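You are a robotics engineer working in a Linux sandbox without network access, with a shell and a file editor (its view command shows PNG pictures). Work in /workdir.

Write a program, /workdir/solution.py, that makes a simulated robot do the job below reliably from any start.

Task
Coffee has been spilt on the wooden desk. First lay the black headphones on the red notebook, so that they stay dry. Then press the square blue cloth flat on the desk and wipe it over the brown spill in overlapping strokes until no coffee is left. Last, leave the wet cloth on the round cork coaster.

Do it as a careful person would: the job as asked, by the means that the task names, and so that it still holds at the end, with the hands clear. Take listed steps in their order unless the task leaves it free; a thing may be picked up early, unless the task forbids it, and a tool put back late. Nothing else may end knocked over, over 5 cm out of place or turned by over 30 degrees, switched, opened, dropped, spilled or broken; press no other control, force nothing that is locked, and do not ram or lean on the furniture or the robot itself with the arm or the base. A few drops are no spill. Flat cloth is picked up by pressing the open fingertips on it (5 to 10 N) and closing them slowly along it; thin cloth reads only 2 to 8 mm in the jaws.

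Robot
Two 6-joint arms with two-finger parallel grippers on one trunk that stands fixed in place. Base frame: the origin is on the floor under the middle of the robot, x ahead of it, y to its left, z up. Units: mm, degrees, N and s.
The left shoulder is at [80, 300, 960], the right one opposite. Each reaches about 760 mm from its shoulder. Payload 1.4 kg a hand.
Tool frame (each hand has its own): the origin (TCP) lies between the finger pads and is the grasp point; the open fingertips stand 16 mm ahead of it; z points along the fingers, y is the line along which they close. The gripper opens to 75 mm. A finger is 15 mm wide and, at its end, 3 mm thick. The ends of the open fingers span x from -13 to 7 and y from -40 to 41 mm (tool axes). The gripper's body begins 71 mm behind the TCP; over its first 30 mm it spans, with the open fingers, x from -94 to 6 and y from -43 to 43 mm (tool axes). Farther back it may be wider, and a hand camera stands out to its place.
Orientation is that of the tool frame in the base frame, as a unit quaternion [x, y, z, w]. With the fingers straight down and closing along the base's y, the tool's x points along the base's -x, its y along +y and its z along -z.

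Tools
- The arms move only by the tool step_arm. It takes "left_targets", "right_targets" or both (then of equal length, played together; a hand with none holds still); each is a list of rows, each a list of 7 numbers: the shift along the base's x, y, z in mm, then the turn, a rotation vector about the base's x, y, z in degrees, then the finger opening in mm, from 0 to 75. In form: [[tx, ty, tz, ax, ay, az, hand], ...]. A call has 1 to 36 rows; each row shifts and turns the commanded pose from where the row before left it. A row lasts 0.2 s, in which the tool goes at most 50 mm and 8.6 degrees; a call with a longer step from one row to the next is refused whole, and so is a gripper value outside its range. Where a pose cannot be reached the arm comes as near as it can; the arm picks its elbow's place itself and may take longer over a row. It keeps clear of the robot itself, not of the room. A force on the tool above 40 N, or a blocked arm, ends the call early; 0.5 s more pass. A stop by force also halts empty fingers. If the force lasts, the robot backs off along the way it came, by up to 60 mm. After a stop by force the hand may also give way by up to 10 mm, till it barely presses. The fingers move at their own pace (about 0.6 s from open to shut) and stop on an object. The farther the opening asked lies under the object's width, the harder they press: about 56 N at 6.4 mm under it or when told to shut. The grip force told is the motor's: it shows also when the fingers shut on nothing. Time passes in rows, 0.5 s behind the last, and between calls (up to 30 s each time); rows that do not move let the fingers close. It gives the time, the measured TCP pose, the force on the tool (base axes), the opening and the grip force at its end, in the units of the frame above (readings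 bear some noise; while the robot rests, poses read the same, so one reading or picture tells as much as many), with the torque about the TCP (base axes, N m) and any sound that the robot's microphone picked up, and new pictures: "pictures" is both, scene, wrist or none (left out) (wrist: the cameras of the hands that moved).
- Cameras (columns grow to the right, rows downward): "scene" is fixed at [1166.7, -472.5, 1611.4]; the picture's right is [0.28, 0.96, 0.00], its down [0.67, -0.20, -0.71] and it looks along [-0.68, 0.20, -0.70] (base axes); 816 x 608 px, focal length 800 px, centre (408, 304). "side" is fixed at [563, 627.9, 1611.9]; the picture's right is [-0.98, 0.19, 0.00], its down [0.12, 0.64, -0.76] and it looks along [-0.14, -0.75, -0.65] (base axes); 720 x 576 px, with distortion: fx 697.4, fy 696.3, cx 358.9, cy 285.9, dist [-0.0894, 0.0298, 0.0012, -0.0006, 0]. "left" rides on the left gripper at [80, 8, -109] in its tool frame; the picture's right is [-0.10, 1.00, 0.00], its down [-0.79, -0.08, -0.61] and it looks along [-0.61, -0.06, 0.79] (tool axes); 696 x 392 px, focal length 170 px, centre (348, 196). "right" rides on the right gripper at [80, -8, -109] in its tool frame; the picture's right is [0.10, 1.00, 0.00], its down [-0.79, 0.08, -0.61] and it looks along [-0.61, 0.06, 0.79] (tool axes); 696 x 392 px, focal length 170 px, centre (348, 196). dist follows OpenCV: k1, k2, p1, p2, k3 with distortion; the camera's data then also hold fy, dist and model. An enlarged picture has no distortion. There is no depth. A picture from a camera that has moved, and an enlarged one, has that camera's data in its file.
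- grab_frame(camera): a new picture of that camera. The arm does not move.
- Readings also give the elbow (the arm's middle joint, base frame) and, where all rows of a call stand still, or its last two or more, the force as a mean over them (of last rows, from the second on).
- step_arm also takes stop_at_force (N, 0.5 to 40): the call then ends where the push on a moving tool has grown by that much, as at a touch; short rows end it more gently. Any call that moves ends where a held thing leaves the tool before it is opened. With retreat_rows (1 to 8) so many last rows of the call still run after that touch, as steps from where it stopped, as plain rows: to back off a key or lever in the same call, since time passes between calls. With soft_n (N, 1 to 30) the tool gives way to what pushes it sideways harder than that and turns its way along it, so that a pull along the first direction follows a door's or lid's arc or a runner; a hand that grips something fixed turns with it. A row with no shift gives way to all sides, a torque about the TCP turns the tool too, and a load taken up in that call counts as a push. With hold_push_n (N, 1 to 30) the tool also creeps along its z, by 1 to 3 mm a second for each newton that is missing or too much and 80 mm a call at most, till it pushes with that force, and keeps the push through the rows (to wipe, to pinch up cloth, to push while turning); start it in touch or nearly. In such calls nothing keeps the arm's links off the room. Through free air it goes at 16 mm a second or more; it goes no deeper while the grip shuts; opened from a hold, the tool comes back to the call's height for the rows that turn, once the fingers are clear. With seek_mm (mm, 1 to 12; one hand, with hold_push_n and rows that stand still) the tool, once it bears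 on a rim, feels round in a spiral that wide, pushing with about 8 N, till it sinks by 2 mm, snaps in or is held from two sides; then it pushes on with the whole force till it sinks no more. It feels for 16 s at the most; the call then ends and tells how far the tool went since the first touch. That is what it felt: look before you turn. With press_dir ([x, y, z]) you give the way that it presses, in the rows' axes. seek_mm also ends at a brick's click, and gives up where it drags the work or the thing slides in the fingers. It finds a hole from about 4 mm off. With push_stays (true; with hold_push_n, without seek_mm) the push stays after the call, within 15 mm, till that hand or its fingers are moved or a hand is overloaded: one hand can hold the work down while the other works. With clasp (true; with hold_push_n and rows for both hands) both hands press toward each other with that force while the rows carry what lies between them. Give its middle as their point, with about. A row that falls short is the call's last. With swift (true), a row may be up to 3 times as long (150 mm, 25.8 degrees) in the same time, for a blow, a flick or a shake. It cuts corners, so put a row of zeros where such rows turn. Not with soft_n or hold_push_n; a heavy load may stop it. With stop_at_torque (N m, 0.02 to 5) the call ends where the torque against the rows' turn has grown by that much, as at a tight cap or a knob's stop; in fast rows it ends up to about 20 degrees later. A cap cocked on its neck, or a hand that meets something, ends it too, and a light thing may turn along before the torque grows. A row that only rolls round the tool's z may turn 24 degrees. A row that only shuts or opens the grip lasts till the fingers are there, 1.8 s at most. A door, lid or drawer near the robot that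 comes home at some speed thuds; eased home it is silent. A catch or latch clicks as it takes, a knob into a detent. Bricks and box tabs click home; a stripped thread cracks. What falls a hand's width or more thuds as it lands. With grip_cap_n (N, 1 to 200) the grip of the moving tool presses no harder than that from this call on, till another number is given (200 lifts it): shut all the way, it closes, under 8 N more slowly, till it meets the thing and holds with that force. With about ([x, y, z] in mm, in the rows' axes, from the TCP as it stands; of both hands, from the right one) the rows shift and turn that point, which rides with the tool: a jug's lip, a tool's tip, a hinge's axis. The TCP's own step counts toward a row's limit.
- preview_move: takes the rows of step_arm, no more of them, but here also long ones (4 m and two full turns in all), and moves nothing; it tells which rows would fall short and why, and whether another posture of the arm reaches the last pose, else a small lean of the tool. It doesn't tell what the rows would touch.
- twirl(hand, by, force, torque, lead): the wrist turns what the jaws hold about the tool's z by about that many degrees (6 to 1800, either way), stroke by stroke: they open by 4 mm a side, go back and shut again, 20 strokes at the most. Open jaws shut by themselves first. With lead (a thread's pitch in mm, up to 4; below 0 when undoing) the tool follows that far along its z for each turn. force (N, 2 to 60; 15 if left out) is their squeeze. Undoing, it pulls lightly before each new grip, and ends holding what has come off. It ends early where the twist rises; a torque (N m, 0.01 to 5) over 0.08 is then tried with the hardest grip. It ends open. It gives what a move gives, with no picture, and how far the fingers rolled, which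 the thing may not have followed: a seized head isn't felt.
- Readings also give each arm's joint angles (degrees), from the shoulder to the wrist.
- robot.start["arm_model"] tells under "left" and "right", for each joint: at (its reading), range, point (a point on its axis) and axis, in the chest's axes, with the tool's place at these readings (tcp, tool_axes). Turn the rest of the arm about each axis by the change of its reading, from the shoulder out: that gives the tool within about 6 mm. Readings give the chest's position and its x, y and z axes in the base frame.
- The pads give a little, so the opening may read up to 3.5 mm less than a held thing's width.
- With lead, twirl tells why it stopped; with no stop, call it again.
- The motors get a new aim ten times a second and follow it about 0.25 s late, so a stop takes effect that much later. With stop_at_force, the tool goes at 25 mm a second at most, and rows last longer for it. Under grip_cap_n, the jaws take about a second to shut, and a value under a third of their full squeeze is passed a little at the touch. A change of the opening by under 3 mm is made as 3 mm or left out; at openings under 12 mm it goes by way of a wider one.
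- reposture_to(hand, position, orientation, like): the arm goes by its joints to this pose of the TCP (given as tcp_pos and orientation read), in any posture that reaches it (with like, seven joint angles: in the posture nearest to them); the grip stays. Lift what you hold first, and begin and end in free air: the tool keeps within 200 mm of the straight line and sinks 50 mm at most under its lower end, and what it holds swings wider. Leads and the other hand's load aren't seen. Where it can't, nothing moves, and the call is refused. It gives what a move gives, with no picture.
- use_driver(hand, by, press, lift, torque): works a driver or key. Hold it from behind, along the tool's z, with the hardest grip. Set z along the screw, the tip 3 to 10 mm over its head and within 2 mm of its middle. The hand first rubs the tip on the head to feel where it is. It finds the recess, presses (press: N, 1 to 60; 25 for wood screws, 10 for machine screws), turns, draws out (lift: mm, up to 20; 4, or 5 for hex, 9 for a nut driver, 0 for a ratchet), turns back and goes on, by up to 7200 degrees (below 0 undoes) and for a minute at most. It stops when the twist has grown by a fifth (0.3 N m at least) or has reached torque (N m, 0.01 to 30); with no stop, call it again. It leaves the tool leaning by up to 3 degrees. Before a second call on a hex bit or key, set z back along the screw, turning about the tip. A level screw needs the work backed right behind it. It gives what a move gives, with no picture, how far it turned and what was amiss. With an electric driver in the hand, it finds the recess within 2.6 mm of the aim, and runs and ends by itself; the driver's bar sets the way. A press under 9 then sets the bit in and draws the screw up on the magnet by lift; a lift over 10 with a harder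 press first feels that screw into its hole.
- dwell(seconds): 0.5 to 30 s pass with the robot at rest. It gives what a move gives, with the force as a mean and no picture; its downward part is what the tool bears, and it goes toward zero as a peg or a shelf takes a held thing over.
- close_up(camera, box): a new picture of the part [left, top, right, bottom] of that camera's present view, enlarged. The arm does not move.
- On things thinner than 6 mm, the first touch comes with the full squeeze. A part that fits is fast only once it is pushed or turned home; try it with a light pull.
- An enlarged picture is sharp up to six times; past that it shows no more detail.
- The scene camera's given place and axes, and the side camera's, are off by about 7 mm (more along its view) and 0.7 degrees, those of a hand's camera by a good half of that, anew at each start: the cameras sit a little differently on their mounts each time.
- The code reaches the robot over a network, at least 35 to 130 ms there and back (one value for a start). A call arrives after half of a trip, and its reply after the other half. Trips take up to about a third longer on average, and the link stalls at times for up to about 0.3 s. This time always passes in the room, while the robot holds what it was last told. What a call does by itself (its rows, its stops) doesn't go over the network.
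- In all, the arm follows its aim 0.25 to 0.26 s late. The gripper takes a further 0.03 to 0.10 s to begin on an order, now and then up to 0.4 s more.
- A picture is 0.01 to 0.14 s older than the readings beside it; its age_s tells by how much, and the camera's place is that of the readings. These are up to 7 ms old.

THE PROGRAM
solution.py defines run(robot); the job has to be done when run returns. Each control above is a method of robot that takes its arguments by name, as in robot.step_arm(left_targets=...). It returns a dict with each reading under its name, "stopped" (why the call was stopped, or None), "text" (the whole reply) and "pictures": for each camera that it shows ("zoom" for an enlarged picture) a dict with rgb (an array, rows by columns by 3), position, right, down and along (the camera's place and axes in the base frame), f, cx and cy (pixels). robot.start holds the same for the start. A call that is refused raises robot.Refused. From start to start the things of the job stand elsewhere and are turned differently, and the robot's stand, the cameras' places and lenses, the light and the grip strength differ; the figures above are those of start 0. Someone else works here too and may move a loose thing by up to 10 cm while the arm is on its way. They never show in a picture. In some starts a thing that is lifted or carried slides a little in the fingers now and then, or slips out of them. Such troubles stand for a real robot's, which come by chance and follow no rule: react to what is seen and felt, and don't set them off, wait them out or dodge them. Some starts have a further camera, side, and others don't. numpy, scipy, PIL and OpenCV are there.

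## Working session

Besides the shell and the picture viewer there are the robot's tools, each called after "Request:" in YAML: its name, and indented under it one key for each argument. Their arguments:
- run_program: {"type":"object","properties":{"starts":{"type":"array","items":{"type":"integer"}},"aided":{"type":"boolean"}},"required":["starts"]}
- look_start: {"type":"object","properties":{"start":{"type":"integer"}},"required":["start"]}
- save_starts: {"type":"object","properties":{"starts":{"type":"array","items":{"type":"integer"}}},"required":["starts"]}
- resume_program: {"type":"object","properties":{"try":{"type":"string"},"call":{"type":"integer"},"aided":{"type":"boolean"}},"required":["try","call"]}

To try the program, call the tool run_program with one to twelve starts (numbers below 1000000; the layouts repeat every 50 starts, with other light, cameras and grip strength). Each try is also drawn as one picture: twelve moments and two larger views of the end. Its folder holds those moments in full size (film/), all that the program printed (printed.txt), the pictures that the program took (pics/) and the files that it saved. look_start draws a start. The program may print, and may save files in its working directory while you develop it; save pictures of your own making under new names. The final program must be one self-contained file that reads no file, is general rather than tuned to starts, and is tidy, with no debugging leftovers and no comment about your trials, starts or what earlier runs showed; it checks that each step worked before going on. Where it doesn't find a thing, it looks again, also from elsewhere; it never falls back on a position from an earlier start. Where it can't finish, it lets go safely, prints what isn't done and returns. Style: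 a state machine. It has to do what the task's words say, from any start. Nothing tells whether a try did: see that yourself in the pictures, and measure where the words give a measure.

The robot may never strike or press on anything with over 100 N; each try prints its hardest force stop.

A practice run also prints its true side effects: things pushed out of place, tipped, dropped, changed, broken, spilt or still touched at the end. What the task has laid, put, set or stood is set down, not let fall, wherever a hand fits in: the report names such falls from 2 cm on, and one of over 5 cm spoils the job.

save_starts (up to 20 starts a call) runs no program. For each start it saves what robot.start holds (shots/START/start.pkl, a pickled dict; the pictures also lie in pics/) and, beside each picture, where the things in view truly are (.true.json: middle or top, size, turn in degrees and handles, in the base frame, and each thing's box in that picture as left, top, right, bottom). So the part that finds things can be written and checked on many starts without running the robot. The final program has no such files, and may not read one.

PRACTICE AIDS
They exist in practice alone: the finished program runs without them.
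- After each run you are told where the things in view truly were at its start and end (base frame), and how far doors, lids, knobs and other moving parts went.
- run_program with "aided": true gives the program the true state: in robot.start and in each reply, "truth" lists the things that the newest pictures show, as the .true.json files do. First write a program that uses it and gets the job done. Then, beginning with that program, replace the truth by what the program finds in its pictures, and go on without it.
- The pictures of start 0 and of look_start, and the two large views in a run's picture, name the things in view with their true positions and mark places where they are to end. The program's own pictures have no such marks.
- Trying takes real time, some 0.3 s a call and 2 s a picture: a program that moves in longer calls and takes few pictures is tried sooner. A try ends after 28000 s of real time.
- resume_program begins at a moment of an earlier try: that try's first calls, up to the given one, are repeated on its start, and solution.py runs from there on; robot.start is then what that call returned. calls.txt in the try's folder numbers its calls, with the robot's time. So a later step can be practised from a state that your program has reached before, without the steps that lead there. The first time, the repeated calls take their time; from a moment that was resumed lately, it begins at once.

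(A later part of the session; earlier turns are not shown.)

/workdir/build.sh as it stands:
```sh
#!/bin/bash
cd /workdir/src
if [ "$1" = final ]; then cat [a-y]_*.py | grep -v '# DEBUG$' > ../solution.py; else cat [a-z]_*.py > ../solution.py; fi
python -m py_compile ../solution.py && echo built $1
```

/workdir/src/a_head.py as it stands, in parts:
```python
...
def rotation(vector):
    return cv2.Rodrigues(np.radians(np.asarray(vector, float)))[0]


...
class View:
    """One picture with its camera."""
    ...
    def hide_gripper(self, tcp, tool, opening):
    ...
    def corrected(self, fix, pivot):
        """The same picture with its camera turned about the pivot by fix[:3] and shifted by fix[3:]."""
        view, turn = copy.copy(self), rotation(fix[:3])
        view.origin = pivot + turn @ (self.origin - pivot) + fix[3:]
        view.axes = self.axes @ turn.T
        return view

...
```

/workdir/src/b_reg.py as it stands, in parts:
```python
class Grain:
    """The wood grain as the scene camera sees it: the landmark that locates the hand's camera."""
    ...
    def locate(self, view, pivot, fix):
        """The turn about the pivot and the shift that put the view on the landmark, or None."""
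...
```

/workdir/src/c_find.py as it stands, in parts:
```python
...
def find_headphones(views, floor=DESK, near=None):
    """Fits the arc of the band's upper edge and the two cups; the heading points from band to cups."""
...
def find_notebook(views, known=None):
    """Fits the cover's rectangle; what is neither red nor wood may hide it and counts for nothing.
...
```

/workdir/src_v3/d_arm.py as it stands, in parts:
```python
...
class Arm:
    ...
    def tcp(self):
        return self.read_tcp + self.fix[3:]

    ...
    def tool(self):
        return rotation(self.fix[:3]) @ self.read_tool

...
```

Request:
run_program:
  starts: [4608,4303,5013,5114]
  aided: true

```text
start 4608: the program ran to its end; ended at 170 s after 89 calls; force stops 0; side effects: none; picture: runs/032_start4608/film.png
truly, at the start (base frame, mm): headphones middle [671.0, -495.0, 862.0], turned -90.0 degrees; notebook middle [609.0, -229.0, 826.0], turned 76.0 degrees; cleaning cloth middle [373.0, 48.0, 821.0], its own corners [[263.0, 148.0, 821.0], [276.0, -59.0, 821.0], [475.0, -48.0, 821.0], [462.0, 158.0, 822.0]], 100% lying open; coaster middle [284.0, -519.0, 823.0], turned -146.0 degrees; usb stick middle [535.0, 165.0, 824.0], turned -78.0 degrees; usb stick middle [531.0, 120.0, 824.0], turned -90.0 degrees; spare windscreen middle [655.0, 210.0, 868.0], turned -90.0 degrees; memory card middle [535.0, 50.0, 825.0], turned -96.0 degrees; pen middle [605.0, 100.0, 825.0], turned -83.0 degrees; memory card middle [535.0, 10.0, 825.0], turned -89.0 degrees; card tray middle [535.0, 10.0, 825.0], turned -90.0 degrees; rechargeable cell middle [675.0, 142.0, 831.0], turned -90.0 degrees; memory card middle [535.0, -30.0, 825.0], turned -82.0 degrees
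truly, at the end (base frame, mm): headphones middle [604.0, -237.0, 875.0], turned -115.0 degrees; notebook middle [609.0, -229.0, 826.0], turned 76.0 degrees; cleaning cloth middle [278.0, -521.0, 836.0], its own corners [[327.0, -586.0, 821.0], [295.0, -437.0, 821.0], [237.0, -512.0, 827.0], [318.0, -586.0, 821.0]], 29% lying open; coaster middle [284.0, -519.0, 823.0], turned -146.0 degrees
truly, parts that move: ctrl key slides from 0 (shut) to 2 (open) mm: -0 at the start, -0 to -0 on the way, -0 at the end; microphone turns from 0 (shut) to 25 (open) degrees: 0 at the start, 0 to 0 on the way, 0 at the end; fn key slides from 0 (shut) to 2 (open) mm: -0 at the start, -0 to -0 on the way, -0 at the end; shift key slides from 0 (shut) to 2 (open) mm: -0 at the start, -0 to -0 on the way, -0 at the end; caps key slides from 0 (shut) to 2 (open) mm: -0 at the start, -0 to -0 on the way, -0 at the end; alt key slides from 0 (shut) to 2 (open) mm: -0 at the start, -0 to -0 on the way, -0 at the end; letter z key slides from 0 (shut) to 2 (open) mm: -0 at the start, -0 to -0 on the way, -0 at the end; tab key slides from 0 (shut) to 2 (open) mm: -0 at the start, -0 to -0 on the way, -0 at the end
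The job is done.
survey grasp_hea lay_headp check_hea take_clot wipe check_des put_cloth coil_clot check_all

start 4303: the program ran to its end; ended at 203 s after 101 calls; force stops 0; side effects: none; picture: runs/032_start4303/film.png
truly, at the start (base frame, mm): headphones middle [721.0, -395.0, 862.0], turned -90.0 degrees; notebook middle [686.0, -125.0, 826.0], turned 85.0 degrees; cleaning cloth middle [423.0, 148.0, 821.0], its own corners [[313.0, 248.0, 821.0], [326.0, 41.0, 821.0], [525.0, 51.0, 821.0], [512.0, 258.0, 822.0]], 100% lying open; coaster middle [449.0, -310.0, 823.0], turned 99.0 degrees; usb stick middle [586.0, 265.0, 824.0], turned -78.0 degrees; usb stick middle [581.0, 220.0, 824.0], turned -90.0 degrees; memory card middle [585.0, 150.0, 825.0], turned -96.0 degrees; memory card middle [585.0, 110.0, 825.0], turned -89.0 degrees; card tray middle [585.0, 110.0, 825.0], turned -90.0 degrees; memory card middle [585.0, 70.0, 825.0], turned -82.0 degrees; pen middle [655.0, 200.0, 825.0], turned -83.0 degrees; foam windscreen middle [482.0, -735.0, 1249.0], turned -162.0 degrees; microphone middle [518.0, -736.0, 1200.0], turned to 0.0 degrees (shut 0.0, open 25.0); spare windscreen middle [705.0, 310.0, 868.0], turned -90.0 degrees
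truly, at the end (base frame, mm): headphones middle [697.0, -116.0, 875.0], turned -115.0 degrees; notebook middle [686.0, -125.0, 826.0], turned 85.0 degrees; cleaning cloth middle [443.0, -306.0, 842.0], its own corners [[472.0, -256.0, 827.0], [407.0, -347.0, 824.0], [427.0, -349.0, 827.0], [480.0, -305.0, 829.0]], 20% lying open; coaster middle [449.0, -310.0, 823.0], turned 100.0 degrees
truly, parts that move: microphone turns from 0 (shut) to 25 (open) degrees: 0 at the start, 0 to 0 on the way, 0 at the end; ctrl key slides from 0 (shut) to 2 (open) mm: -0 at the start, -0 to -0 on the way, -0 at the end; fn key slides from 0 (shut) to 2 (open) mm: -0 at the start, -0 to -0 on the way, -0 at the end; shift key slides from 0 (shut) to 2 (open) mm: -0 at the start, -0 to -0 on the way, -0 at the end; alt key slides from 0 (shut) to 2 (open) mm: -0 at the start, -0 to -0 on the way, -0 at the end; letter z key slides from 0 (shut) to 2 (open) mm: -0 at the start, -0 to -0 on the way, -0 at the end; caps key slides from 0 (shut) to 2 (open) mm: -0 at the start, -0 to -0 on the way, -0 at the end; letter x key slides from 0 (shut) to 2 (open) mm: -0 at the start, -0 to -0 on the way, -0 at the end
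The job is done.
survey grasp_hea lay_headp check_hea take_clot take_clot wipe check_des put_cloth coil_clot check_all

start 5013: the program ran to its end; ended at 172 s after 91 calls; force stops 0; side effects: none; picture: runs/032_start5013/film.png
truly, at the start (base frame, mm): headphones middle [671.0, -395.0, 862.0], turned -90.0 degrees; notebook middle [662.0, -114.0, 826.0], turned -81.0 degrees; cleaning cloth middle [373.0, 148.0, 821.0], its own corners [[263.0, 248.0, 821.0], [276.0, 41.0, 821.0], [475.0, 51.0, 821.0], [462.0, 258.0, 822.0]], 100% lying open; coaster middle [302.0, -407.0, 823.0], turned -72.0 degrees; memory card middle [535.0, 70.0, 825.0], turned -82.0 degrees; memory card middle [535.0, 110.0, 825.0], turned -89.0 degrees; card tray middle [535.0, 110.0, 825.0], turned -90.0 degrees; memory card middle [535.0, 150.0, 825.0], turned -96.0 degrees; usb stick middle [531.0, 220.0, 824.0], turned -90.0 degrees; usb stick middle [536.0, 265.0, 824.0], turned -78.0 degrees; pen middle [605.0, 200.0, 825.0], turned -83.0 degrees
truly, at the end (base frame, mm): headphones middle [651.0, -118.0, 875.0], turned -111.0 degrees; notebook middle [662.0, -114.0, 826.0], turned -81.0 degrees; cleaning cloth middle [299.0, -408.0, 836.0], its own corners [[384.0, -346.0, 823.0], [219.0, -406.0, 809.0], [260.0, -409.0, 832.0], [260.0, -434.0, 827.0]], 30% lying open; coaster middle [302.0, -407.0, 823.0], turned -72.0 degrees; microphone middle [468.0, -736.0, 1200.0], turned to 0.0 degrees (shut 0.0, open 25.0); foam windscreen middle [432.0, -735.0, 1249.0], turned -162.0 degrees
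truly, parts that move: microphone turns from 0 (shut) to 25 (open) degrees: 0 at the start, 0 to 0 on the way, 0 at the end; ctrl key slides from 0 (shut) to 2 (open) mm: -0 at the start, -0 to -0 on the way, -0 at the end; fn key slides from 0 (shut) to 2 (open) mm: -0 at the start, -0 to -0 on the way, -0 at the end; shift key slides from 0 (shut) to 2 (open) mm: -0 at the start, -0 to -0 on the way, -0 at the end; alt key slides from 0 (shut) to 2 (open) mm: -0 at the start, -0 to -0 on the way, -0 at the end; caps key slides from 0 (shut) to 2 (open) mm: -0 at the start, -0 to -0 on the way, -0 at the end; letter z key slides from 0 (shut) to 2 (open) mm: -0 at the start, -0 to -0 on the way, -0 at the end; letter a key slides from 0 (shut) to 2 (open) mm: -0 at the start, -0 to -0 on the way, -0 at the end
The job is done.
survey grasp_hea lay_headp check_hea take_clot wipe check_des put_cloth coil_clot check_all

start 5114: the program ran to its end; ended at 165 s after 87 calls; force stops 0; side effects: none; picture: runs/032_start5114/film.png
truly, at the start (base frame, mm): headphones middle [671.0, -395.0, 862.0], turned -90.0 degrees; notebook middle [645.0, -109.0, 826.0], turned -89.0 degrees; cleaning cloth middle [373.0, 148.0, 821.0], its own corners [[263.0, 248.0, 821.0], [276.0, 41.0, 821.0], [475.0, 51.0, 821.0], [462.0, 258.0, 822.0]], 100% lying open; coaster middle [299.0, -512.0, 823.0], turned -110.0 degrees; usb stick middle [536.0, 265.0, 824.0], turned -78.0 degrees; usb stick middle [531.0, 220.0, 824.0], turned -90.0 degrees; memory card middle [535.0, 150.0, 825.0], turned -96.0 degrees; memory card middle [535.0, 110.0, 825.0], turned -89.0 degrees; card tray middle [535.0, 110.0, 825.0], turned -90.0 degrees; pen middle [605.0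, 200.0, 825.0], turned -83.0 degrees; spare windscreen middle [655.0, 310.0, 868.0], turned -90.0 degrees; memory card middle [535.0, 70.0, 825.0], turned -82.0 degrees; rechargeable cell middle [675.0, 242.0, 831.0], turned -90.0 degrees; rechargeable cell middle [675.0, 212.0, 831.0], turned -90.0 degrees; cell tray middle [675.0, 195.0, 827.0], turned -90.0 degrees; rechargeable cell middle [675.0, 182.0, 831.0], turned -90.0 degrees
truly, at the end (base frame, mm): headphones middle [643.0, -111.0, 875.0], turned -107.0 degrees; notebook middle [645.0, -109.0, 826.0], turned -89.0 degrees; cleaning cloth middle [295.0, -521.0, 838.0], its own corners [[342.0, -506.0, 827.0], [241.0, -477.0, 823.0], [256.0, -535.0, 833.0], [284.0, -551.0, 833.0]], 30% lying open; coaster middle [299.0, -512.0, 823.0], turned -110.0 degrees; microphone middle [468.0, -736.0, 1200.0], turned to 0.0 degrees (shut 0.0, open 25.0); foam windscreen middle [432.0, -735.0, 1249.0], turned -162.0 degrees; usb stick middle [536.0, 265.0, 824.0], turned -78.0 degrees
truly, parts that move: ctrl key slides from 0 (shut) to 2 (open) mm: -0 at the start, -0 to -0 on the way, -0 at the end; microphone turns from 0 (shut) to 25 (open) degrees: 0 at the start, 0 to 0 on the way, 0 at the end; fn key slides from 0 (shut) to 2 (open) mm: -0 at the start, -0 to -0 on the way, -0 at the end; shift key slides from 0 (shut) to 2 (open) mm: -0 at the start, -0 to -0 on the way, -0 at the end; alt key slides from 0 (shut) to 2 (open) mm: -0 at the start, -0 to -0 on the way, -0 at the end; caps key slides from 0 (shut) to 2 (open) mm: -0 at the start, -0 to -0 on the way, -0 at the end; letter z key slides from 0 (shut) to 2 (open) mm: -0 at the start, -0 to -0 on the way, -0 at the end; letter a key slides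 from 0 (shut) to 2 (open) mm: -0 at the start, -0 to -0 on the way, -0 at the end
The job is done.
survey grasp_hea lay_headp check_hea take_clot wipe check_des put_cloth coil_clot check_all
```

```bash
cd /workdir; cat > dev/replay.py <<'E'
import sys,glob,json,cv2,numpy as np
sys.path.insert(0,'/workdir'); import solution as S
CAM=np.array([[0.10,1.00,0.00],[-0.79,0.08,-0.61],[-0.61,0.06,0.79]]); u,_,v=np.linalg.svd(CAM); CAM=u@v
def load(p):
    d=json.load(open(p[:-4]+'.json')); d['rgb']=cv2.imread(p)[...,::-1]; return S.View(d)
class Run:
    def __init__(s,name):
        s.d=f'/workdir/runs/{name}/pics/'; s.R=sorted(glob.glob(s.d+'*_right.png'))[1:]; s.Sc=sorted(glob.glob(s.d+'*_scene.png'))[1:]
        s.grain=S.Grain(load(s.Sc[0])); s.fix=np.zeros(6)
    def scene(s,n): return load(s.d+f'{n:03d}_scene.png')
    def look(s,n,gap):
        v=load(s.d+f'{n:03d}_right.png'); tool=v.axes.T@CAM; tcp=v.origin-tool@[80,-8,-109]
        v.hide_gripper(tcp,tool,gap); s.ok=False
        for g in (s.fix,np.zeros(6)):
            f=s.grain.locate(v,tcp,g)
            if f is not None: s.fix=f; s.ok=True; break
        s.tcp=tcp+s.fix[3:]; s.tool=S.rotation(s.fix[:3])@tool
        return v.corrected(s.fix,tcp)
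def sh(f): return f and f"{f.centre.round().astype(int).tolist()} h={f.heading:.0f} s={f.score:.2f}"
E
cat > dev/r4608.py <<'E'
from replay import *
r=Run('031_start4608'); V=[r.grain.view,r.look(6,75)]; nb=S.find_notebook(V); print('survey',r.ok,r.fix.round(1),sh(nb),sh(S.find_headphones(V,826)))
for n,gap in ((9,58),(11,58)):
    v=r.look(n,gap); print(n,r.ok,r.fix.round(1),r.tcp.round(),sh(S.find_headphones([v],820)))
for n,gap in ((23,9),(35,45),(103,75),(110,45),(114,75),(120,45)):
    V=[r.look(n,gap),r.scene(n+1)]; nb=S.find_notebook(V,nb) or nb
    print(n,r.ok,r.fix.round(1),r.tcp.round(),'nb',sh(nb),'| hp wrist',sh(S.find_headphones(V[:1],833,nb.centre)),'| both',sh(S.find_headphones(V,833,nb.centre)))
ims=[cv2.resize(cv2.imread(r.d+f),(640,400)) for f in ('023_right.png','035_right.png','103_right.png','024_scene.png','036_scene.png','104_scene.png')]
cv2.imwrite('/workdir/out/a.png',(255*(np.vstack([np.hstack(ims[:3]),np.hstack(ims[3:])])/255.)**.7).astype('u1'))
E
cd dev; python r4608.py
```

```text
Traceback (most recent call last):
  File "/workdir/dev/r4608.py", line 2, in <module>
    r=Run('031_start4608'); V=[r.grain.view,r.look(6,75)]; nb=S.find_notebook(V); print('survey',r.ok,r.fix.round(1),sh(nb),sh(S.find_headphones(V,826)))
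                                            ~~~~~~^^^^^^
  File "/workdir/dev/replay.py", line 15, in look
    f=s.grain.locate(v,tcp,g)
  File "/workdir/solution.py", line 1163, in new
    r = old(*a, **k); t = show(r, *a, **k)
                          ~~~~^^^^^^^^^^^^
  File "/workdir/solution.py", line 1172, in _showfix
    _R.meta[_R.n]['fix'] = None if r is None else _f(r)
    ^^
NameError: name '_R' is not defined. Did you mean: '_f'?
```

View /workdir/out/a.png

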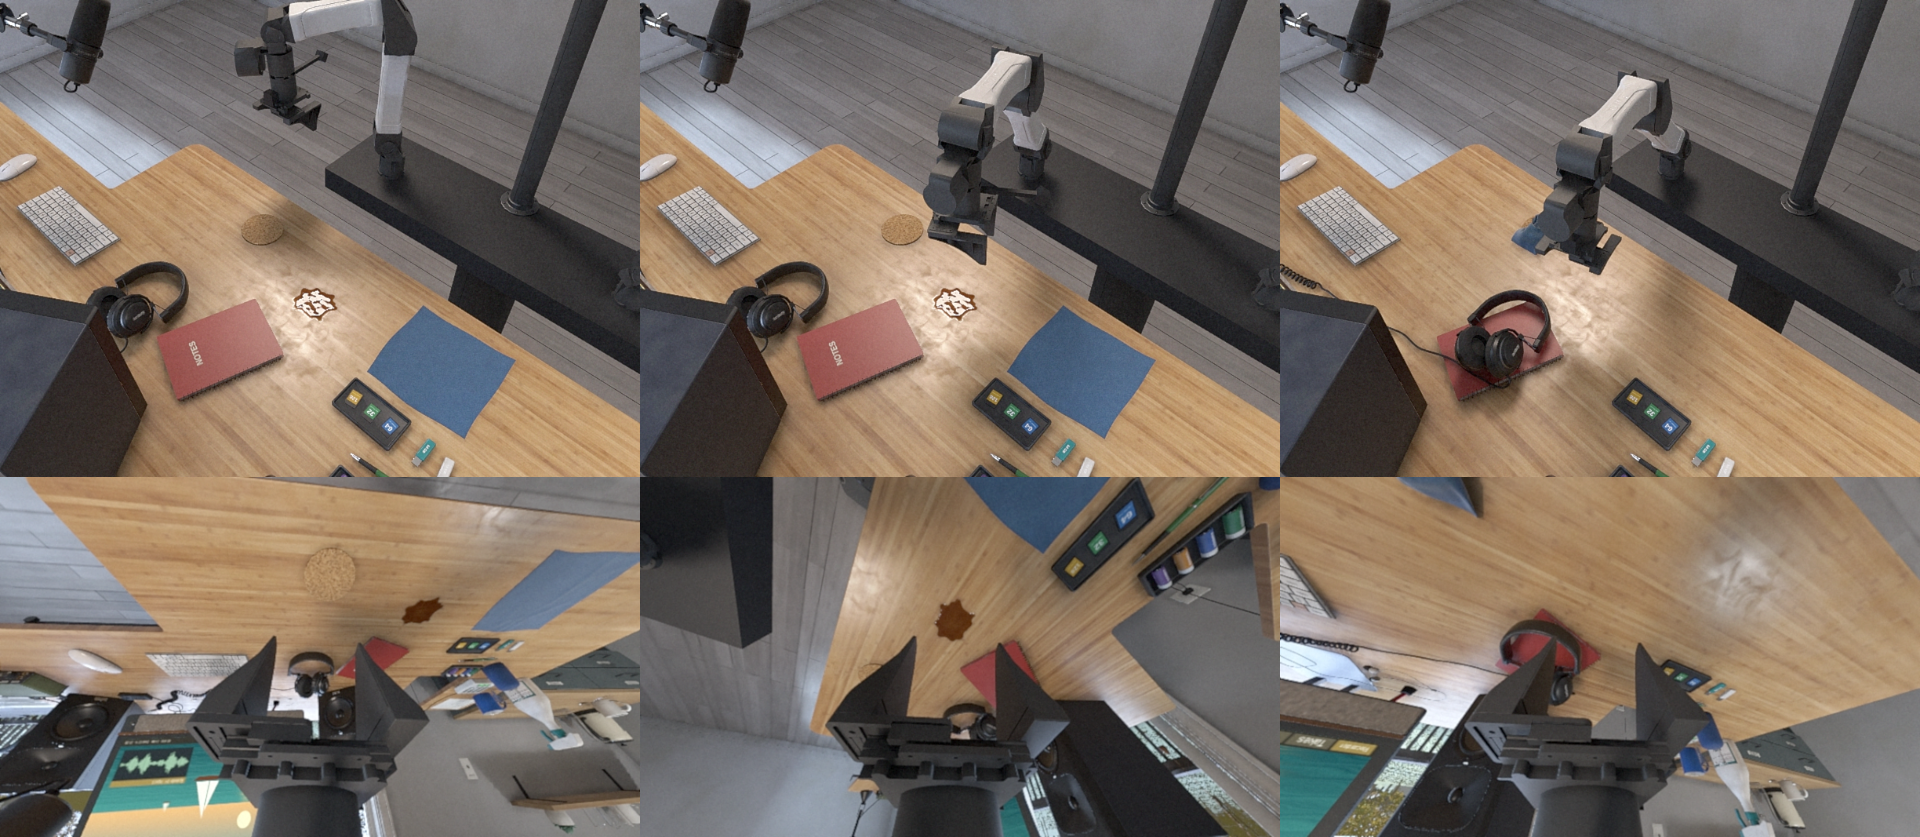

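```bash
cd /workdir; ./build.sh final; cd dev; python r4608.py
```

```text
built final
survey True [ -1.3   0.    0.2 -22.2  -2.1   4.4] [588, -222] h=166 s=0.91 [648, -491] h=0 s=0.45
9 True [ -1.1  -0.6   0.4 -19.5  -0.3   5.5] [ 541. -451.  942.] [658, -486] h=0 s=0.72
11 True [ -1.2  -0.2   0.9 -15.7   3.1   5.6] [ 557. -475.  894.] [658, -486] h=0 s=0.69
23 True [ -1.5  -1.2   0.5 -16.3  -1.2   5.3] [ 488. -223.  911.] nb [592, -224] h=166 s=0.73 | hp wrist [606, -194] h=12 s=0.53 | both None
35 True [ -1.4  -1.    0.5 -17.   -0.1   4.5] [ 495. -212.  953.] nb [593, -222] h=166 s=0.63 | hp wrist [590, -190] h=-18 s=0.60 | both None
103 True [ -1.5  -1.5   0.5 -20.2   2.4   5. ] [ 418. -219.  973.] nb [587, -222] h=166 s=0.51 | hp wrist [588, -194] h=-18 s=0.54 | both None
110 True [ -1.5  -1.    0.9 -14.1   3.5   7.1] [ 511. -213.  953.] nb [593, -222] h=166 s=0.62 | hp wrist [592, -190] h=-16 s=0.53 | both None
114 True [ -1.7  -1.3   0.8 -20.3   4.4   4.7] [ 412. -227.  968.] nb [587, -222] h=166 s=0.48 | hp wrist [590, -190] h=-8 s=0.49 | both [588, -173] h=26 s=0.51
120 True [ -1.4  -1.    0.6 -14.4   0.7   7.2] [ 503. -219.  961.] nb [594, -222] h=166 s=0.64 | hp wrist [592, -191] h=-18 s=0.53 | both None
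```

View /workdir/out/a.png

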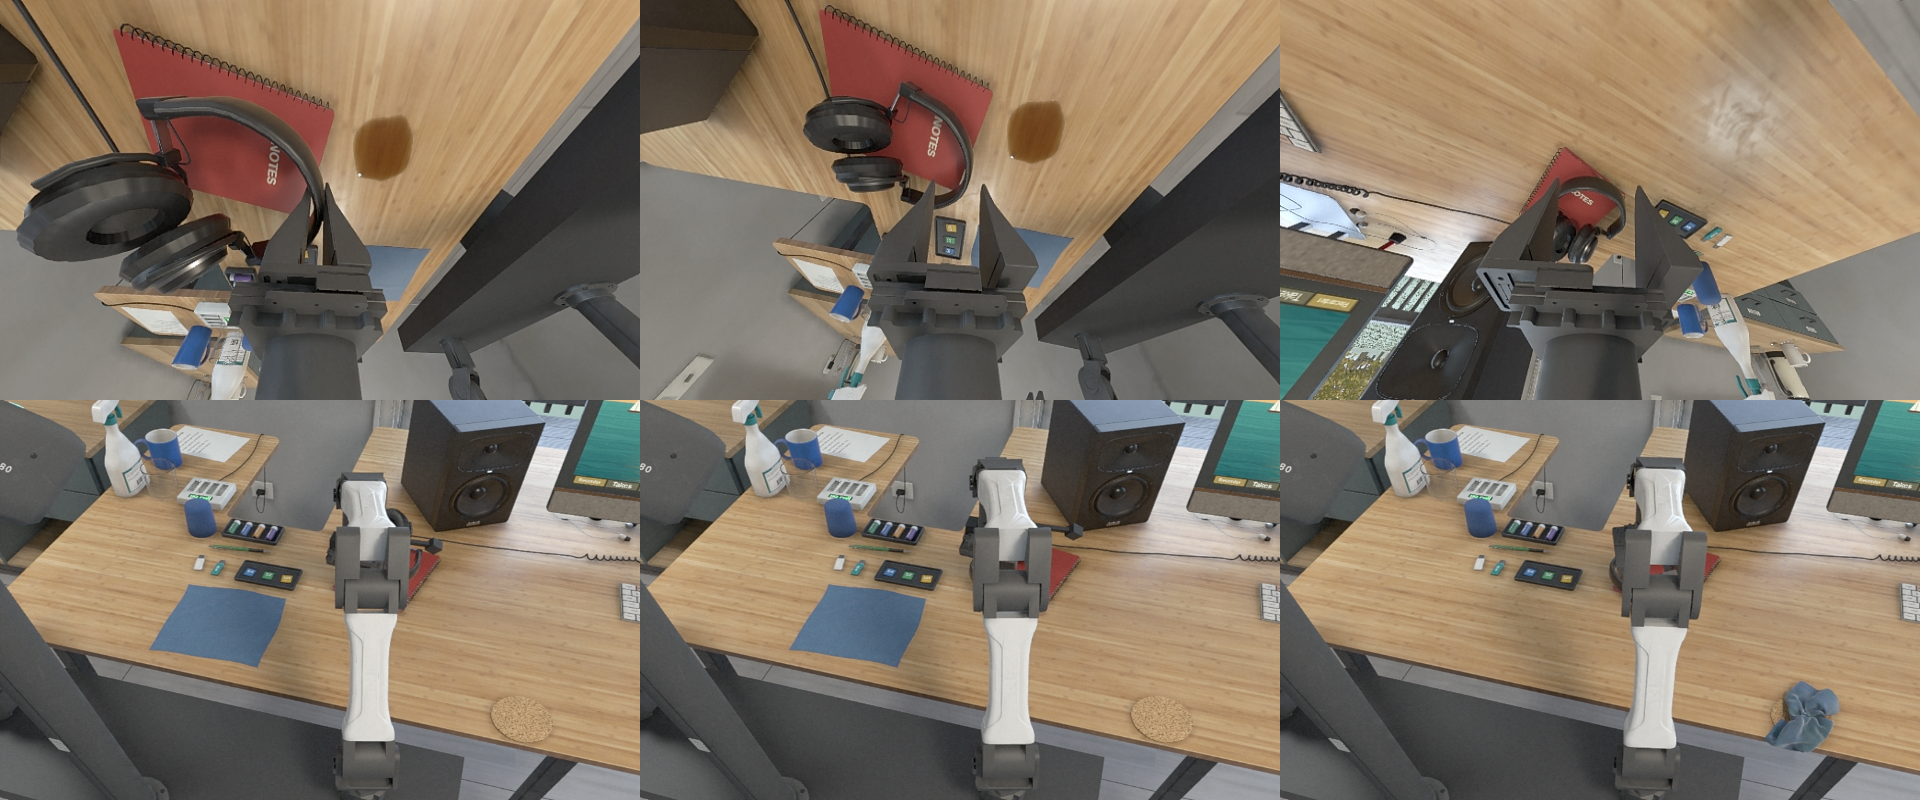

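```bash
cd /workdir && cat build.sh && wc -l src/* && cat src/e_job.py
```

```text
#!/bin/bash
cd /workdir/src
if [ "$1" = final ]; then cat [a-y]_*.py | grep -v '# DEBUG$' > ../solution.py; else cat [a-z]_*.py > ../solution.py; fi
python -m py_compile ../solution.py && echo built $1
  230 src/a_head.py
   71 src/b_reg.py
  165 src/c_find.py
  158 src/d_arm.py
  496 src/e_job.py
   77 src/z_debug.py
 1197 total


# ---------------------------------------------------------------- the job

class Unfinished(Exception):
    """The job cannot be taken further."""


LEFT_WAY = (np.array([290.0, 310.0, 995.0]), np.array([180.0, 490.0, 995.0]))
RIGHT_REST = (np.array([190.0, -490.0, 1000.0]), fingers_down(0))
LOOKOUTS = (
    (np.array([360.0, -460.0, 1050.0]), fingers_down(0, 16, 0)),
    (np.array([440.0, -110.0, 1005.0]), fingers_down(-60, 9, 25)),
    (np.array([330.0, 0.0, 1030.0]), fingers_down(45, 18, 45)),
    (np.array([500.0, -460.0, 1000.0]), fingers_down(70, 12, -20)),
)
SIDES = (90, -90)
BAND_OPENING = 58.0
BAND_GRIP_HEIGHT = 29.0
CARRY_LIFT = 50.0
CUP_ROLL = 8.0
CLOTH_OPENING = 50.0
SAG = 0.045
LAY_PUSH = 3.0
PINCH_PUSH = 7.0
WIPE_PUSH = 4.5
TOUCH = DESK + FINGERTIP + 2
HANGING = DESK + 185.0
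MOST_VISITS = 6
MOST_WIPES = 4
GOALS = {"headphones": "the headphones are not on the notebook",
         "coffee": "the coffee is not wiped up",
         "cloth": "the cloth is not on the coaster"}


@dataclass
class Grip:
    """A pose of the hand at the crown of the headphones' band."""
    position: np.ndarray
    tool: np.ndarray
    tilt: float
    side: float
    heading: float

    def hover(self):
        return self.position - 90 * self.tool[:, 2]


class Job:
    """A state machine: each state is a method that does one step and returns the next state."""

    def __init__(self, robot):
        self.robot = robot
        self.arm, self.other = Arm(robot, "right"), Arm(robot, "left")
        self.grain = self.headphones = self.notebook = self.cloth = self.coaster = None
        self.spill = self.coffee = self.grip = None
        self.wipes = 0
        self.to_do = set(GOALS)

    def run(self):
        state, visits = self.survey, {}
        try:
            while state:
                visits[state] = visits.get(state, 0) + 1
                if visits[state] > MOST_VISITS:
                    raise Unfinished(f"the step '{state.__name__}' keeps failing")
                try:
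                    state = state()
                except (Blocked, self.robot.Refused) as trouble:
                    print(f"{state.__name__}: {trouble}")
                    state = self.recover
        except Unfinished as reason:
            print(f"Giving up: {reason}.")
            self.withdraw()
        undone = "; ".join(words for goal, words in GOALS.items() if goal in self.to_do)
        print(f"Not done: {undone}." if undone else "The job is done.")

    def note(self, goal, reached):
        (self.to_do.discard if reached else self.to_do.add)(goal)

    # -- looking

    def scene(self):
        return View(self.robot.grab_frame(camera="scene")["pictures"]["scene"])

    def look(self):
        """A picture from the wrist, placed in the desk frame; it also brings the arm's fix up to date."""
        arm = self.arm
        view = View(self.robot.grab_frame(camera=arm.hand)["pictures"][arm.hand])
        view.hide_gripper(arm.read_tcp, arm.read_tool, arm.gap)
        for guess in (arm.fix, np.zeros(6)):
            fix = self.grain.locate(view, arm.read_tcp, guess)
            if fix is not None:
                arm.fix = fix
                break
        return view.corrected(arm.fix, arm.read_tcp)

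    def seek(self, name, finder, views):
        """Finds a thing in the views at hand, or else from one lookout after another."""
        found = finder(views)
        for position, tool in LOOKOUTS:
            if not found and distance(position, self.arm.tcp) > 50:
                self.arm.travel(position, tool, opening=75.0)
                found = finder([self.scene(), self.look()])
        if not found:
            raise Unfinished(f"the {name} cannot be seen")
        return found

    def floor_under(self, place):
        outside = cv2.pointPolygonTest(self.notebook.points.astype(np.float32), tuple(map(float, place)), False) < 0
        return DESK if outside else NOTEBOOK_TOP

    def spot_headphones(self, views, near=None):
        found = find_headphones(views, DESK + 6, near)
        return found and (find_headphones(views, self.floor_under(found.centre), found.centre) or found)

    def sight_headphones(self, views):
        """Finds the headphones from afar; their heading is unsure from there, so they are taken to face outward."""
        centre = self.seek("headphones", self.spot_headphones, views).centre
        return Found(centre, self.arm.outward(centre))

    # -- states: getting ready

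    def survey(self):
        for place in LEFT_WAY:
            self.other.move(place, within=80.0)
        self.arm.go(*RIGHT_REST, within=40.0)
        self.grain = Grain(self.scene())
        self.arm.go(*LOOKOUTS[0], within=40.0)
        views = [self.grain.view, self.look()]
        self.notebook = self.seek("notebook", find_notebook, views)
        self.spill = self.seek("coffee", find_spill, views)
        self.coffee = self.spill.points
        self.cloth = self.seek("cloth", find_cloth, views)
        self.coaster = self.seek("coaster", find_coaster, views)
        self.headphones = self.sight_headphones(views)
        return self.grasp_headphones

    def recover(self):
        self.let_go()
        if self.headphones is None:
            return self.survey
        return self.check_headphones if "headphones" in self.to_do else self.check_all

    def release(self):
        """Opens the fingers and lifts the hand; held headphones first sink slowly in a weakening grip."""
        arm, squeezes = self.arm, (10, 7, 5) if self.holds_band() else ()
        for squeeze in squeezes:
            arm.set_fingers(0.0, 2, squeeze)
        if arm.opening < 24:
            arm.set_fingers(24.0, 1, min(squeezes, default=200))
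        lift = np.clip(DESK + 75 - arm.tcp[2], 0, 35)
        arm.play(arm.rows(lift * UP, opening=max(arm.opening, 45.0), count=6), grip_cap_n=200)
        arm.rise(DESK + 135, pace=13.0)

    def let_go(self):
        """Sets down whatever the fingers hold and releases it."""
        arm = self.arm
        if self.holds_cloth() and arm.tcp[2] > DESK + 32:
            arm.move(at_height(arm.tcp, DESK + 32), within=40.0, pace=8.0, stop_at_force=12)
        self.release()

    def withdraw(self):
        try:
            self.let_go()
            self.arm.travel(*RIGHT_REST, within=60.0)
        except (Blocked, self.robot.Refused) as trouble:
            print(f"The hand could not be drawn back: {trouble}")

    # -- states: the headphones

    def band_grip(self, centre, heading, side, floor):
        """The most upright grip on the band of headphones that lie so, or None if it is out of reach."""
        crown = at_height(centre + turned(CROWN, heading), floor + BAND_GRIP_HEIGHT)
        yaw, outward = wrapped(heading + side), self.arm.outward(crown)
        tilt = self.arm.least_tilt([crown + 5 * UP, crown + 35 * UP], yaw, outward)
        if tilt is None:
            return None
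        return Grip(crown + 0.15 * tilt * UP, fingers_down(yaw, tilt, outward), tilt, side, heading)

    def laying_grip(self, side):
        """The grip that has the headphones on the middle of the notebook, little tilted and little turned."""
        outward = self.arm.outward(self.notebook.centre)
        grips = [self.band_grip(self.notebook.centre, outward + turn, side, NOTEBOOK_TOP)
                 for turn in (-30, -20, -10, 0, 10, 20)]
        return min(filter(None, grips), default=None,
                   key=lambda grip: grip.tilt + 0.25 * abs(wrapped(grip.heading - self.headphones.heading)))

    def picking_grip(self, sides):
        found = self.headphones
        grips = filter(None, (self.band_grip(found.centre, found.heading, side, self.floor_under(found.centre))
                              for side in sides))
        if len(sides) == 1:
            return next(grips, None)
        pairs = [(pick, lay) for pick in grips if (lay := self.laying_grip(pick.side))]
        return min(pairs, key=lambda pair: pair[0].tilt + 1.5 * pair[1].tilt, default=[None])[0]

    def grasp_headphones(self):
        arm, grip = self.arm, self.picking_grip(SIDES)
        for _ in range(4):
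            if grip is None:
                raise Unfinished("the headphones or the notebook are out of reach")
            arm.travel(grip.hover(), grip.tool, opening=BAND_OPENING)
            found = self.spot_headphones([self.look()])
            self.headphones = found or self.sight_headphones([self.scene()])
            if found and self.headphones_lie_well():
                return self.check_headphones
            grip = self.picking_grip((grip.side if found else -grip.side,)) or self.picking_grip(SIDES)
            if found and grip and np.linalg.norm(grip.hover() - arm.tcp) < 45:
                break
        else:
            return self.check_headphones
        arm.go(grip.position - 45 * grip.tool[:, 2], grip.tool, within=7.0, pace=15.0)
        again = self.spot_headphones([self.look()], self.headphones.centre)
        if again and distance(again.centre, self.headphones.centre) > 18:
            arm.rise(DESK + 120)
            return self.check_headphones
        lowered = arm.move(grip.position, grip.tool, within=5.0, pace=5.0, stop_at_force=16)
        if lowered or np.linalg.norm(grip.position - arm.tcp) < 9:
            if not arm.set_fingers(0.0, 12):
                arm.set_fingers(0.0, 5)
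            if self.holds_band():
                self.grip = grip
                return self.lay_headphones
        self.let_go()
        return self.check_headphones

    def holds_band(self):
        return self.arm.opening == 0 and 4.0 < self.arm.gap < 20.0

    def held_offset(self, views):
        """How far the middle of the held headphones lies from where a grip square on the crown would have it."""
        arm, yaw = self.arm, yaw_of(self.arm.tool)
        heading = yaw - self.grip.side
        expected = arm.tcp[:2] - turned(CROWN, heading)
        level = np.r_[rotation_vector(fingers_down(yaw) @ arm.tool.T), 0, 0, DESK + BAND_GRIP_HEIGHT - arm.tcp[2]]
        found = find_headphones([view.corrected(level, arm.tcp) for view in views], DESK, expected)
        if found and abs(wrapped(found.heading - heading)) < 35 and distance(found.centre, expected) < 45:
            return found.centre - expected
        return np.zeros(2)

    def carry_headphones(self, place, tool, height, pace):
        position = at_height(place, height)
        return self.arm.move(position, self.arm.eased(position, tool), within=9.0, pace=pace) and self.holds_band()

    def lay_headphones(self):
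        """Carries them high enough to clear the notebook's edge even if they tip in the fingers, then lays them."""
        arm, grip = self.arm, self.laying_grip(self.grip.side)
        if grip is None:
            raise Blocked("the notebook is out of reach")
        height = grip.position[2] + CARRY_LIFT
        carried = self.carry_headphones(self.grip.position, self.grip.tool, height, 8.0)
        for _ in range(4):
            if not (carried and self.carry_headphones(grip.position, grip.tool, height, 16.0)):
                return self.recover
            views, expected = [self.look(), self.scene()], self.notebook
            self.notebook = find_notebook(views, expected) or expected
            aim = self.notebook.centre - self.held_offset(views) - CUP_ROLL * direction(grip.heading)
            grip = self.band_grip(aim, grip.heading, grip.side, NOTEBOOK_TOP) or self.laying_grip(grip.side)
            if grip is None:
                raise Blocked("the notebook is out of reach")
            if distance(grip.position, arm.tcp) < 25:
                break
            if distance(self.notebook.centre, expected.centre) > 25:
                print("The notebook has moved; following it from higher up.")
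                height += 20
                carried = self.carry_headphones(arm.tcp, arm.tool, height, 8.0)
        arm.move(grip.position + 6 * UP, grip.tool, within=7.0, pace=5.0)
        arm.play(arm.rows(count=12), hold_push_n=LAY_PUSH, **arm.PRESS)
        self.release()
        return self.check_headphones

    def headphones_lie_well(self):
        """Their middle is near the notebook's and both cups stand on the cover; once wiping began, roughly so."""
        found, outline = self.headphones, self.notebook.points.astype(np.float32)
        slack = 15.0 if self.wipes else 0.0
        feet = [found.centre + turned(middle, found.heading) for middle, _ in CUPS]
        return distance(found.centre, self.notebook.centre) < 32 + slack and \
            all(cv2.pointPolygonTest(outline, tuple(map(float, foot)), True) > 3 - slack for foot in feet)

    def check_headphones(self):
        views = [self.look(), self.scene()]
        self.notebook = find_notebook(views, self.notebook) or self.seek("notebook", find_notebook, views)
        found = self.spot_headphones(views[:1])
        self.headphones = found or self.sight_headphones(views)
        self.note("headphones", found and self.headphones_lie_well())
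        if "headphones" in self.to_do:
            return self.grasp_headphones
        return self.check_all if self.wipes else self.take_cloth_to_wipe

    # -- states: the cloth

    def pinch_pose(self, place):
        """An orientation for pinching in which both fingertips are equally high once the tilted hand is pressed."""
        reach = [at_height(place, TOUCH - 20), at_height(place, TOUCH + 30)]
        outward = self.arm.outward(place)
        choices = [(tilt + 0.2 * abs(yaw - outward - 40), yaw, tilt) for yaw in outward + np.array([0, 20, 40, 60])
                   if (tilt := self.arm.least_tilt(reach, yaw, yaw)) is not None]
        if not choices:
            raise Unfinished("the cloth is out of reach")
        _, yaw, tilt = min(choices)
        return leaned(fingers_down(yaw, tilt, yaw), SAG * tilt, yaw + 90)

    def pinch_place(self, offset):
        """The place near this offset from the cloth's middle where both open fingers come down on cloth."""
        grid, points = Grid.around(self.cloth.centre, 210.0, 3.0), self.cloth.points
        covered = np.zeros(grid.x.shape, np.uint8)
        cells = np.clip(np.round((points - grid.low) / grid.step).astype(int), 0, len(covered) - 1)
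        covered[tuple(cells.T)] = 1
        depth = cv2.distanceTransform(grid.morph(covered, cv2.MORPH_CLOSE, 6).astype(np.uint8), cv2.DIST_L2, 3) * 3
        return grid.peak(5 * np.minimum(depth, 48) - grid.distance_from(self.cloth.centre + offset))[0]

    def pinch_cloth(self, offset):
        """Presses the open fingertips on the cloth and closes them along it; True if they hold it."""
        arm = self.arm
        place = self.pinch_place(offset)
        for _ in range(4):
            tool = self.pinch_pose(place)
            arm.travel(at_height(place, TOUCH) - 110 * tool[:, 2], tool, opening=CLOTH_OPENING)
            self.cloth = self.seek("cloth", find_cloth, [self.look(), self.scene()])
            place = self.pinch_place(offset)
            if distance(place, arm.tcp + 110 * tool[:, 2]) < 35:
                break
        else:
            return False
        tool = self.pinch_pose(place)
        arm.go(at_height(place, TOUCH + 35), tool, within=7.0, pace=20.0)
        self.look()
        arm.move(at_height(place, TOUCH + 4), tool, within=6.0, pace=8.0)
        arm.play(arm.rows(count=6), hold_push_n=PINCH_PUSH, **arm.PRESS)
        arm.set_fingers(0.0, 12, hold_push_n=PINCH_PUSH, **arm.PRESS)
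        if self.holds_cloth():
            return True
        self.let_go()
        return False

    def holds_cloth(self):
        return self.arm.opening == 0 and self.arm.gap > 0.8

    def carry_cloth(self, place, height=HANGING, twist=0.0, **options):
        arm, position = self.arm, at_height(place, height)
        tool = arm.eased(position, fingers_down(arm.outward(place) + twist))
        return arm.move(position, tool, **options) and self.holds_cloth()

    def take_cloth_to_wipe(self):
        """Pinches the cloth; unless it lies on the spill's left, where it can be slid, it is lifted there."""
        if not self.pinch_cloth(np.array([35.0, -25.0])):
            return self.take_cloth_to_wipe
        if self.arm.tcp[1] < self.spill.centre[1] - 70:
            start = self.spill.centre + [-40, 110]
            way = ((self.arm.tcp, HANGING), (start, HANGING), (start, TOUCH + 8))
            if not all(self.carry_cloth(place, height, within=15.0, pace=14.0) for place, height in way):
                return self.recover
        return self.wipe

    def kept_clear(self, place):
        """The place, moved toward the robot till the fingers there are clear of notebook and headphones."""
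        outline = self.notebook.points.astype(np.float32)
        band = self.headphones.centre + turned(BAND_CENTRE, self.headphones.heading)
        x, y = map(float, place)
        while cv2.pointPolygonTest(outline, (x, y), True) > -38 or distance((x, y), band) < BAND_RADIUS + 48:
            x -= 2.0
        return np.array([x, y])

    @staticmethod
    def lanes_over(points):
        """The x of overlapping strokes that cover the points."""
        low, high = np.percentile(points[:, 0], [1, 99])
        middle, count = (low + high) / 2, max(2, int(np.ceil((high - low - 27) / 28)) + 1)
        return list(np.linspace(min(low + 12, middle - 12), max(high - 15, middle + 12), count))

    def wiping_pose(self, places, yaw):
        """The most upright orientation in which the pressed hand reaches the places; a leaning hand digs in."""
        outward = self.arm.outward(np.mean(places, 0))
        tilt = self.arm.least_tilt([at_height(place, TOUCH - 20) for place in places], yaw, outward, least=6)
        if tilt is None:
            raise Unfinished("the coffee is out of reach")
        return fingers_down(yaw, tilt, outward)

    def wipe(self):
        """Three passes of strokes along y; then the cloth is slid aside and left, to bare the desk for a look."""
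        arm = self.arm
        self.wipes += 1
        lanes = self.lanes_over(self.coffee) + self.lanes_over(self.spill.points)[::-1] + self.lanes_over(self.coffee)
        stained = np.r_[self.coffee, self.spill.points][:, 1]
        ends = (stained.min() - 10, stained.max() + 18)
        aside = self.spill.centre + [-15, 205]
        outward = arm.outward(self.spill.centre)
        yaw = np.clip(yaw_of(arm.tool), outward + 20, outward + 70)
        way = [(lanes[0], ends[1] + 50)] + [(lane, ends[number % 2]) for number, lane in enumerate(lanes)]
        tool = self.wiping_pose([way[0], (max(lanes), ends[0] - 25), (max(lanes), ends[1] + 25)], yaw)
        strokes = [(end, tool) for end in way] + [(aside, self.wiping_pose([aside + [0, 20]], yaw))]
        rubber = Rubber(arm, self.kept_clear)
        for number, stroke in enumerate(strokes):
            if not (rubber.rub_to(*stroke, slanting=number == 0) and self.holds_cloth()):
                break
            if number == 0:
                self.look()
        self.let_go()
        return self.check_desk

    def inspect_desk(self):
        """Looks down on the place of the spill, from farther back if it is hidden, and notes the coffee left."""
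        for offset, yaw in (((10, 0), 20), ((-40, -30), -20)):
            self.arm.travel(at_height(self.spill.centre + offset, DESK + 150), fingers_down(yaw), opening=75.0)
            views = [self.look(), self.scene()]
            traces = find_traces(views, self.spill)
            if traces.score > 0.9:
                break
        self.coffee = traces.points if self.wipes and traces.score > 0.9 else self.spill.points
        self.note("coffee", self.coffee is None)
        return views

    def check_desk(self):
        views = self.inspect_desk()
        self.cloth = self.seek("cloth", find_cloth, views)
        if "coffee" in self.to_do and self.wipes < MOST_WIPES:
            return self.take_cloth_to_wipe
        self.coaster = find_coaster(views) or self.coaster
        return self.put_cloth_away

    def put_cloth_away(self):
        arm = self.arm
        if not self.pinch_cloth(np.zeros(2)):
            return self.put_cloth_away
        lane = min(self.spill.centre[0] - 50, arm.tcp[0])
        way = [(arm.tcp[0] - 30, arm.tcp[1]), (min(lane, self.coaster.centre[0]), self.coaster.centre[1] + 130)]
        if distance(arm.tcp, self.coaster.centre) < 150:
            way = [arm.tcp]
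        if not all(self.carry_cloth(place, within=25.0, pace=18.0) for place in way):
            return self.recover
        for _ in range(4):
            self.coaster = find_coaster([self.look(), self.scene()]) or self.coaster
            if distance(arm.tcp, self.coaster.centre) < 15:
                break
            if not self.carry_cloth(self.coaster.centre, within=8.0, pace=12.0):
                return self.recover
        return self.coil_cloth

    def coil_cloth(self):
        """Lowers the hanging cloth while turning it, so that it winds up in a small heap on the coaster."""
        heights = np.linspace(HANGING, COASTER_TOP + FINGERTIP + 10, 5)
        for height, twist in zip(heights, np.linspace(-70, 90, 5)):
            if not self.carry_cloth(self.coaster.centre, height, twist, within=12.0, pace=6.0):
                return self.recover
        self.release()
        return self.check_all

    def check_all(self):
        near = [self.look(), self.scene()]
        views = self.inspect_desk()
        self.cloth = find_cloth(near, DESK + 18) or self.seek("cloth", find_cloth, views)
        bare = find_coaster(near + views)
        if bare and bare.score > 0.85 and distance(bare.centre, self.cloth.centre) > COASTER_RADIUS:
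            self.coaster = bare
        self.note("cloth", distance(self.cloth.centre, self.coaster.centre) < 36)
        self.notebook = find_notebook(views, self.notebook) or self.notebook
        self.headphones = self.spot_headphones(views, self.notebook.centre) or self.headphones
        self.note("headphones", self.headphones_lie_well())
        if "headphones" in self.to_do:
            return self.grasp_headphones
        if "coffee" in self.to_do and self.wipes < MOST_WIPES:
            return self.take_cloth_to_wipe
        if "cloth" in self.to_do:
            return self.put_cloth_away
        self.arm.travel(*RIGHT_REST, within=60.0)
        return None


class Rubber:
    """Slides the pressed cloth over the desk, making up for how far friction bends the soft arm."""
    LAG = 18.0

    def __init__(self, arm, kept_clear):
        self.arm, self.kept_clear = arm, kept_clear
        self.aim, self.tool, self.drift = arm.tcp[:2], arm.tool, 12.0

    def rub_to(self, end, tool, slanting):
        """One stroke along y in the end's lane, or slanting into it; False if it was stopped."""
        arm, start, shifts = self.arm, self.arm.tcp[:2], []
        turn, self.tool = rotation_vector(tool @ self.tool.T), tool
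        lag = np.sign(end[1] - start[1]) * self.LAG
        for part in np.linspace(0, 1, int(abs(end[1] - start[1]) / 10) + 2)[1:]:
            lane = start[0] + (end[0] - start[0]) * (part if slanting else min(1.0, 4 * part))
            place = self.kept_clear((lane, start[1] + (end[1] - start[1]) * part))
            aim = place + [-self.drift, lag * min(1.0, 4 * part)]
            shifts.append(aim - self.aim)
            self.aim = aim
        rows = [row for shift in shifts for row in arm.rows([*shift, 0], turn / len(shifts), pace=16.0)]
        done = arm.play(rows, hold_push_n=WIPE_PUSH, **arm.PRESS)
        self.drift += 0.6 * (np.clip(arm.tcp[0] - self.aim[0], -15, 50) - self.drift)
        return done and not arm.fell_short


def run(robot):
    Job(robot).run()
```

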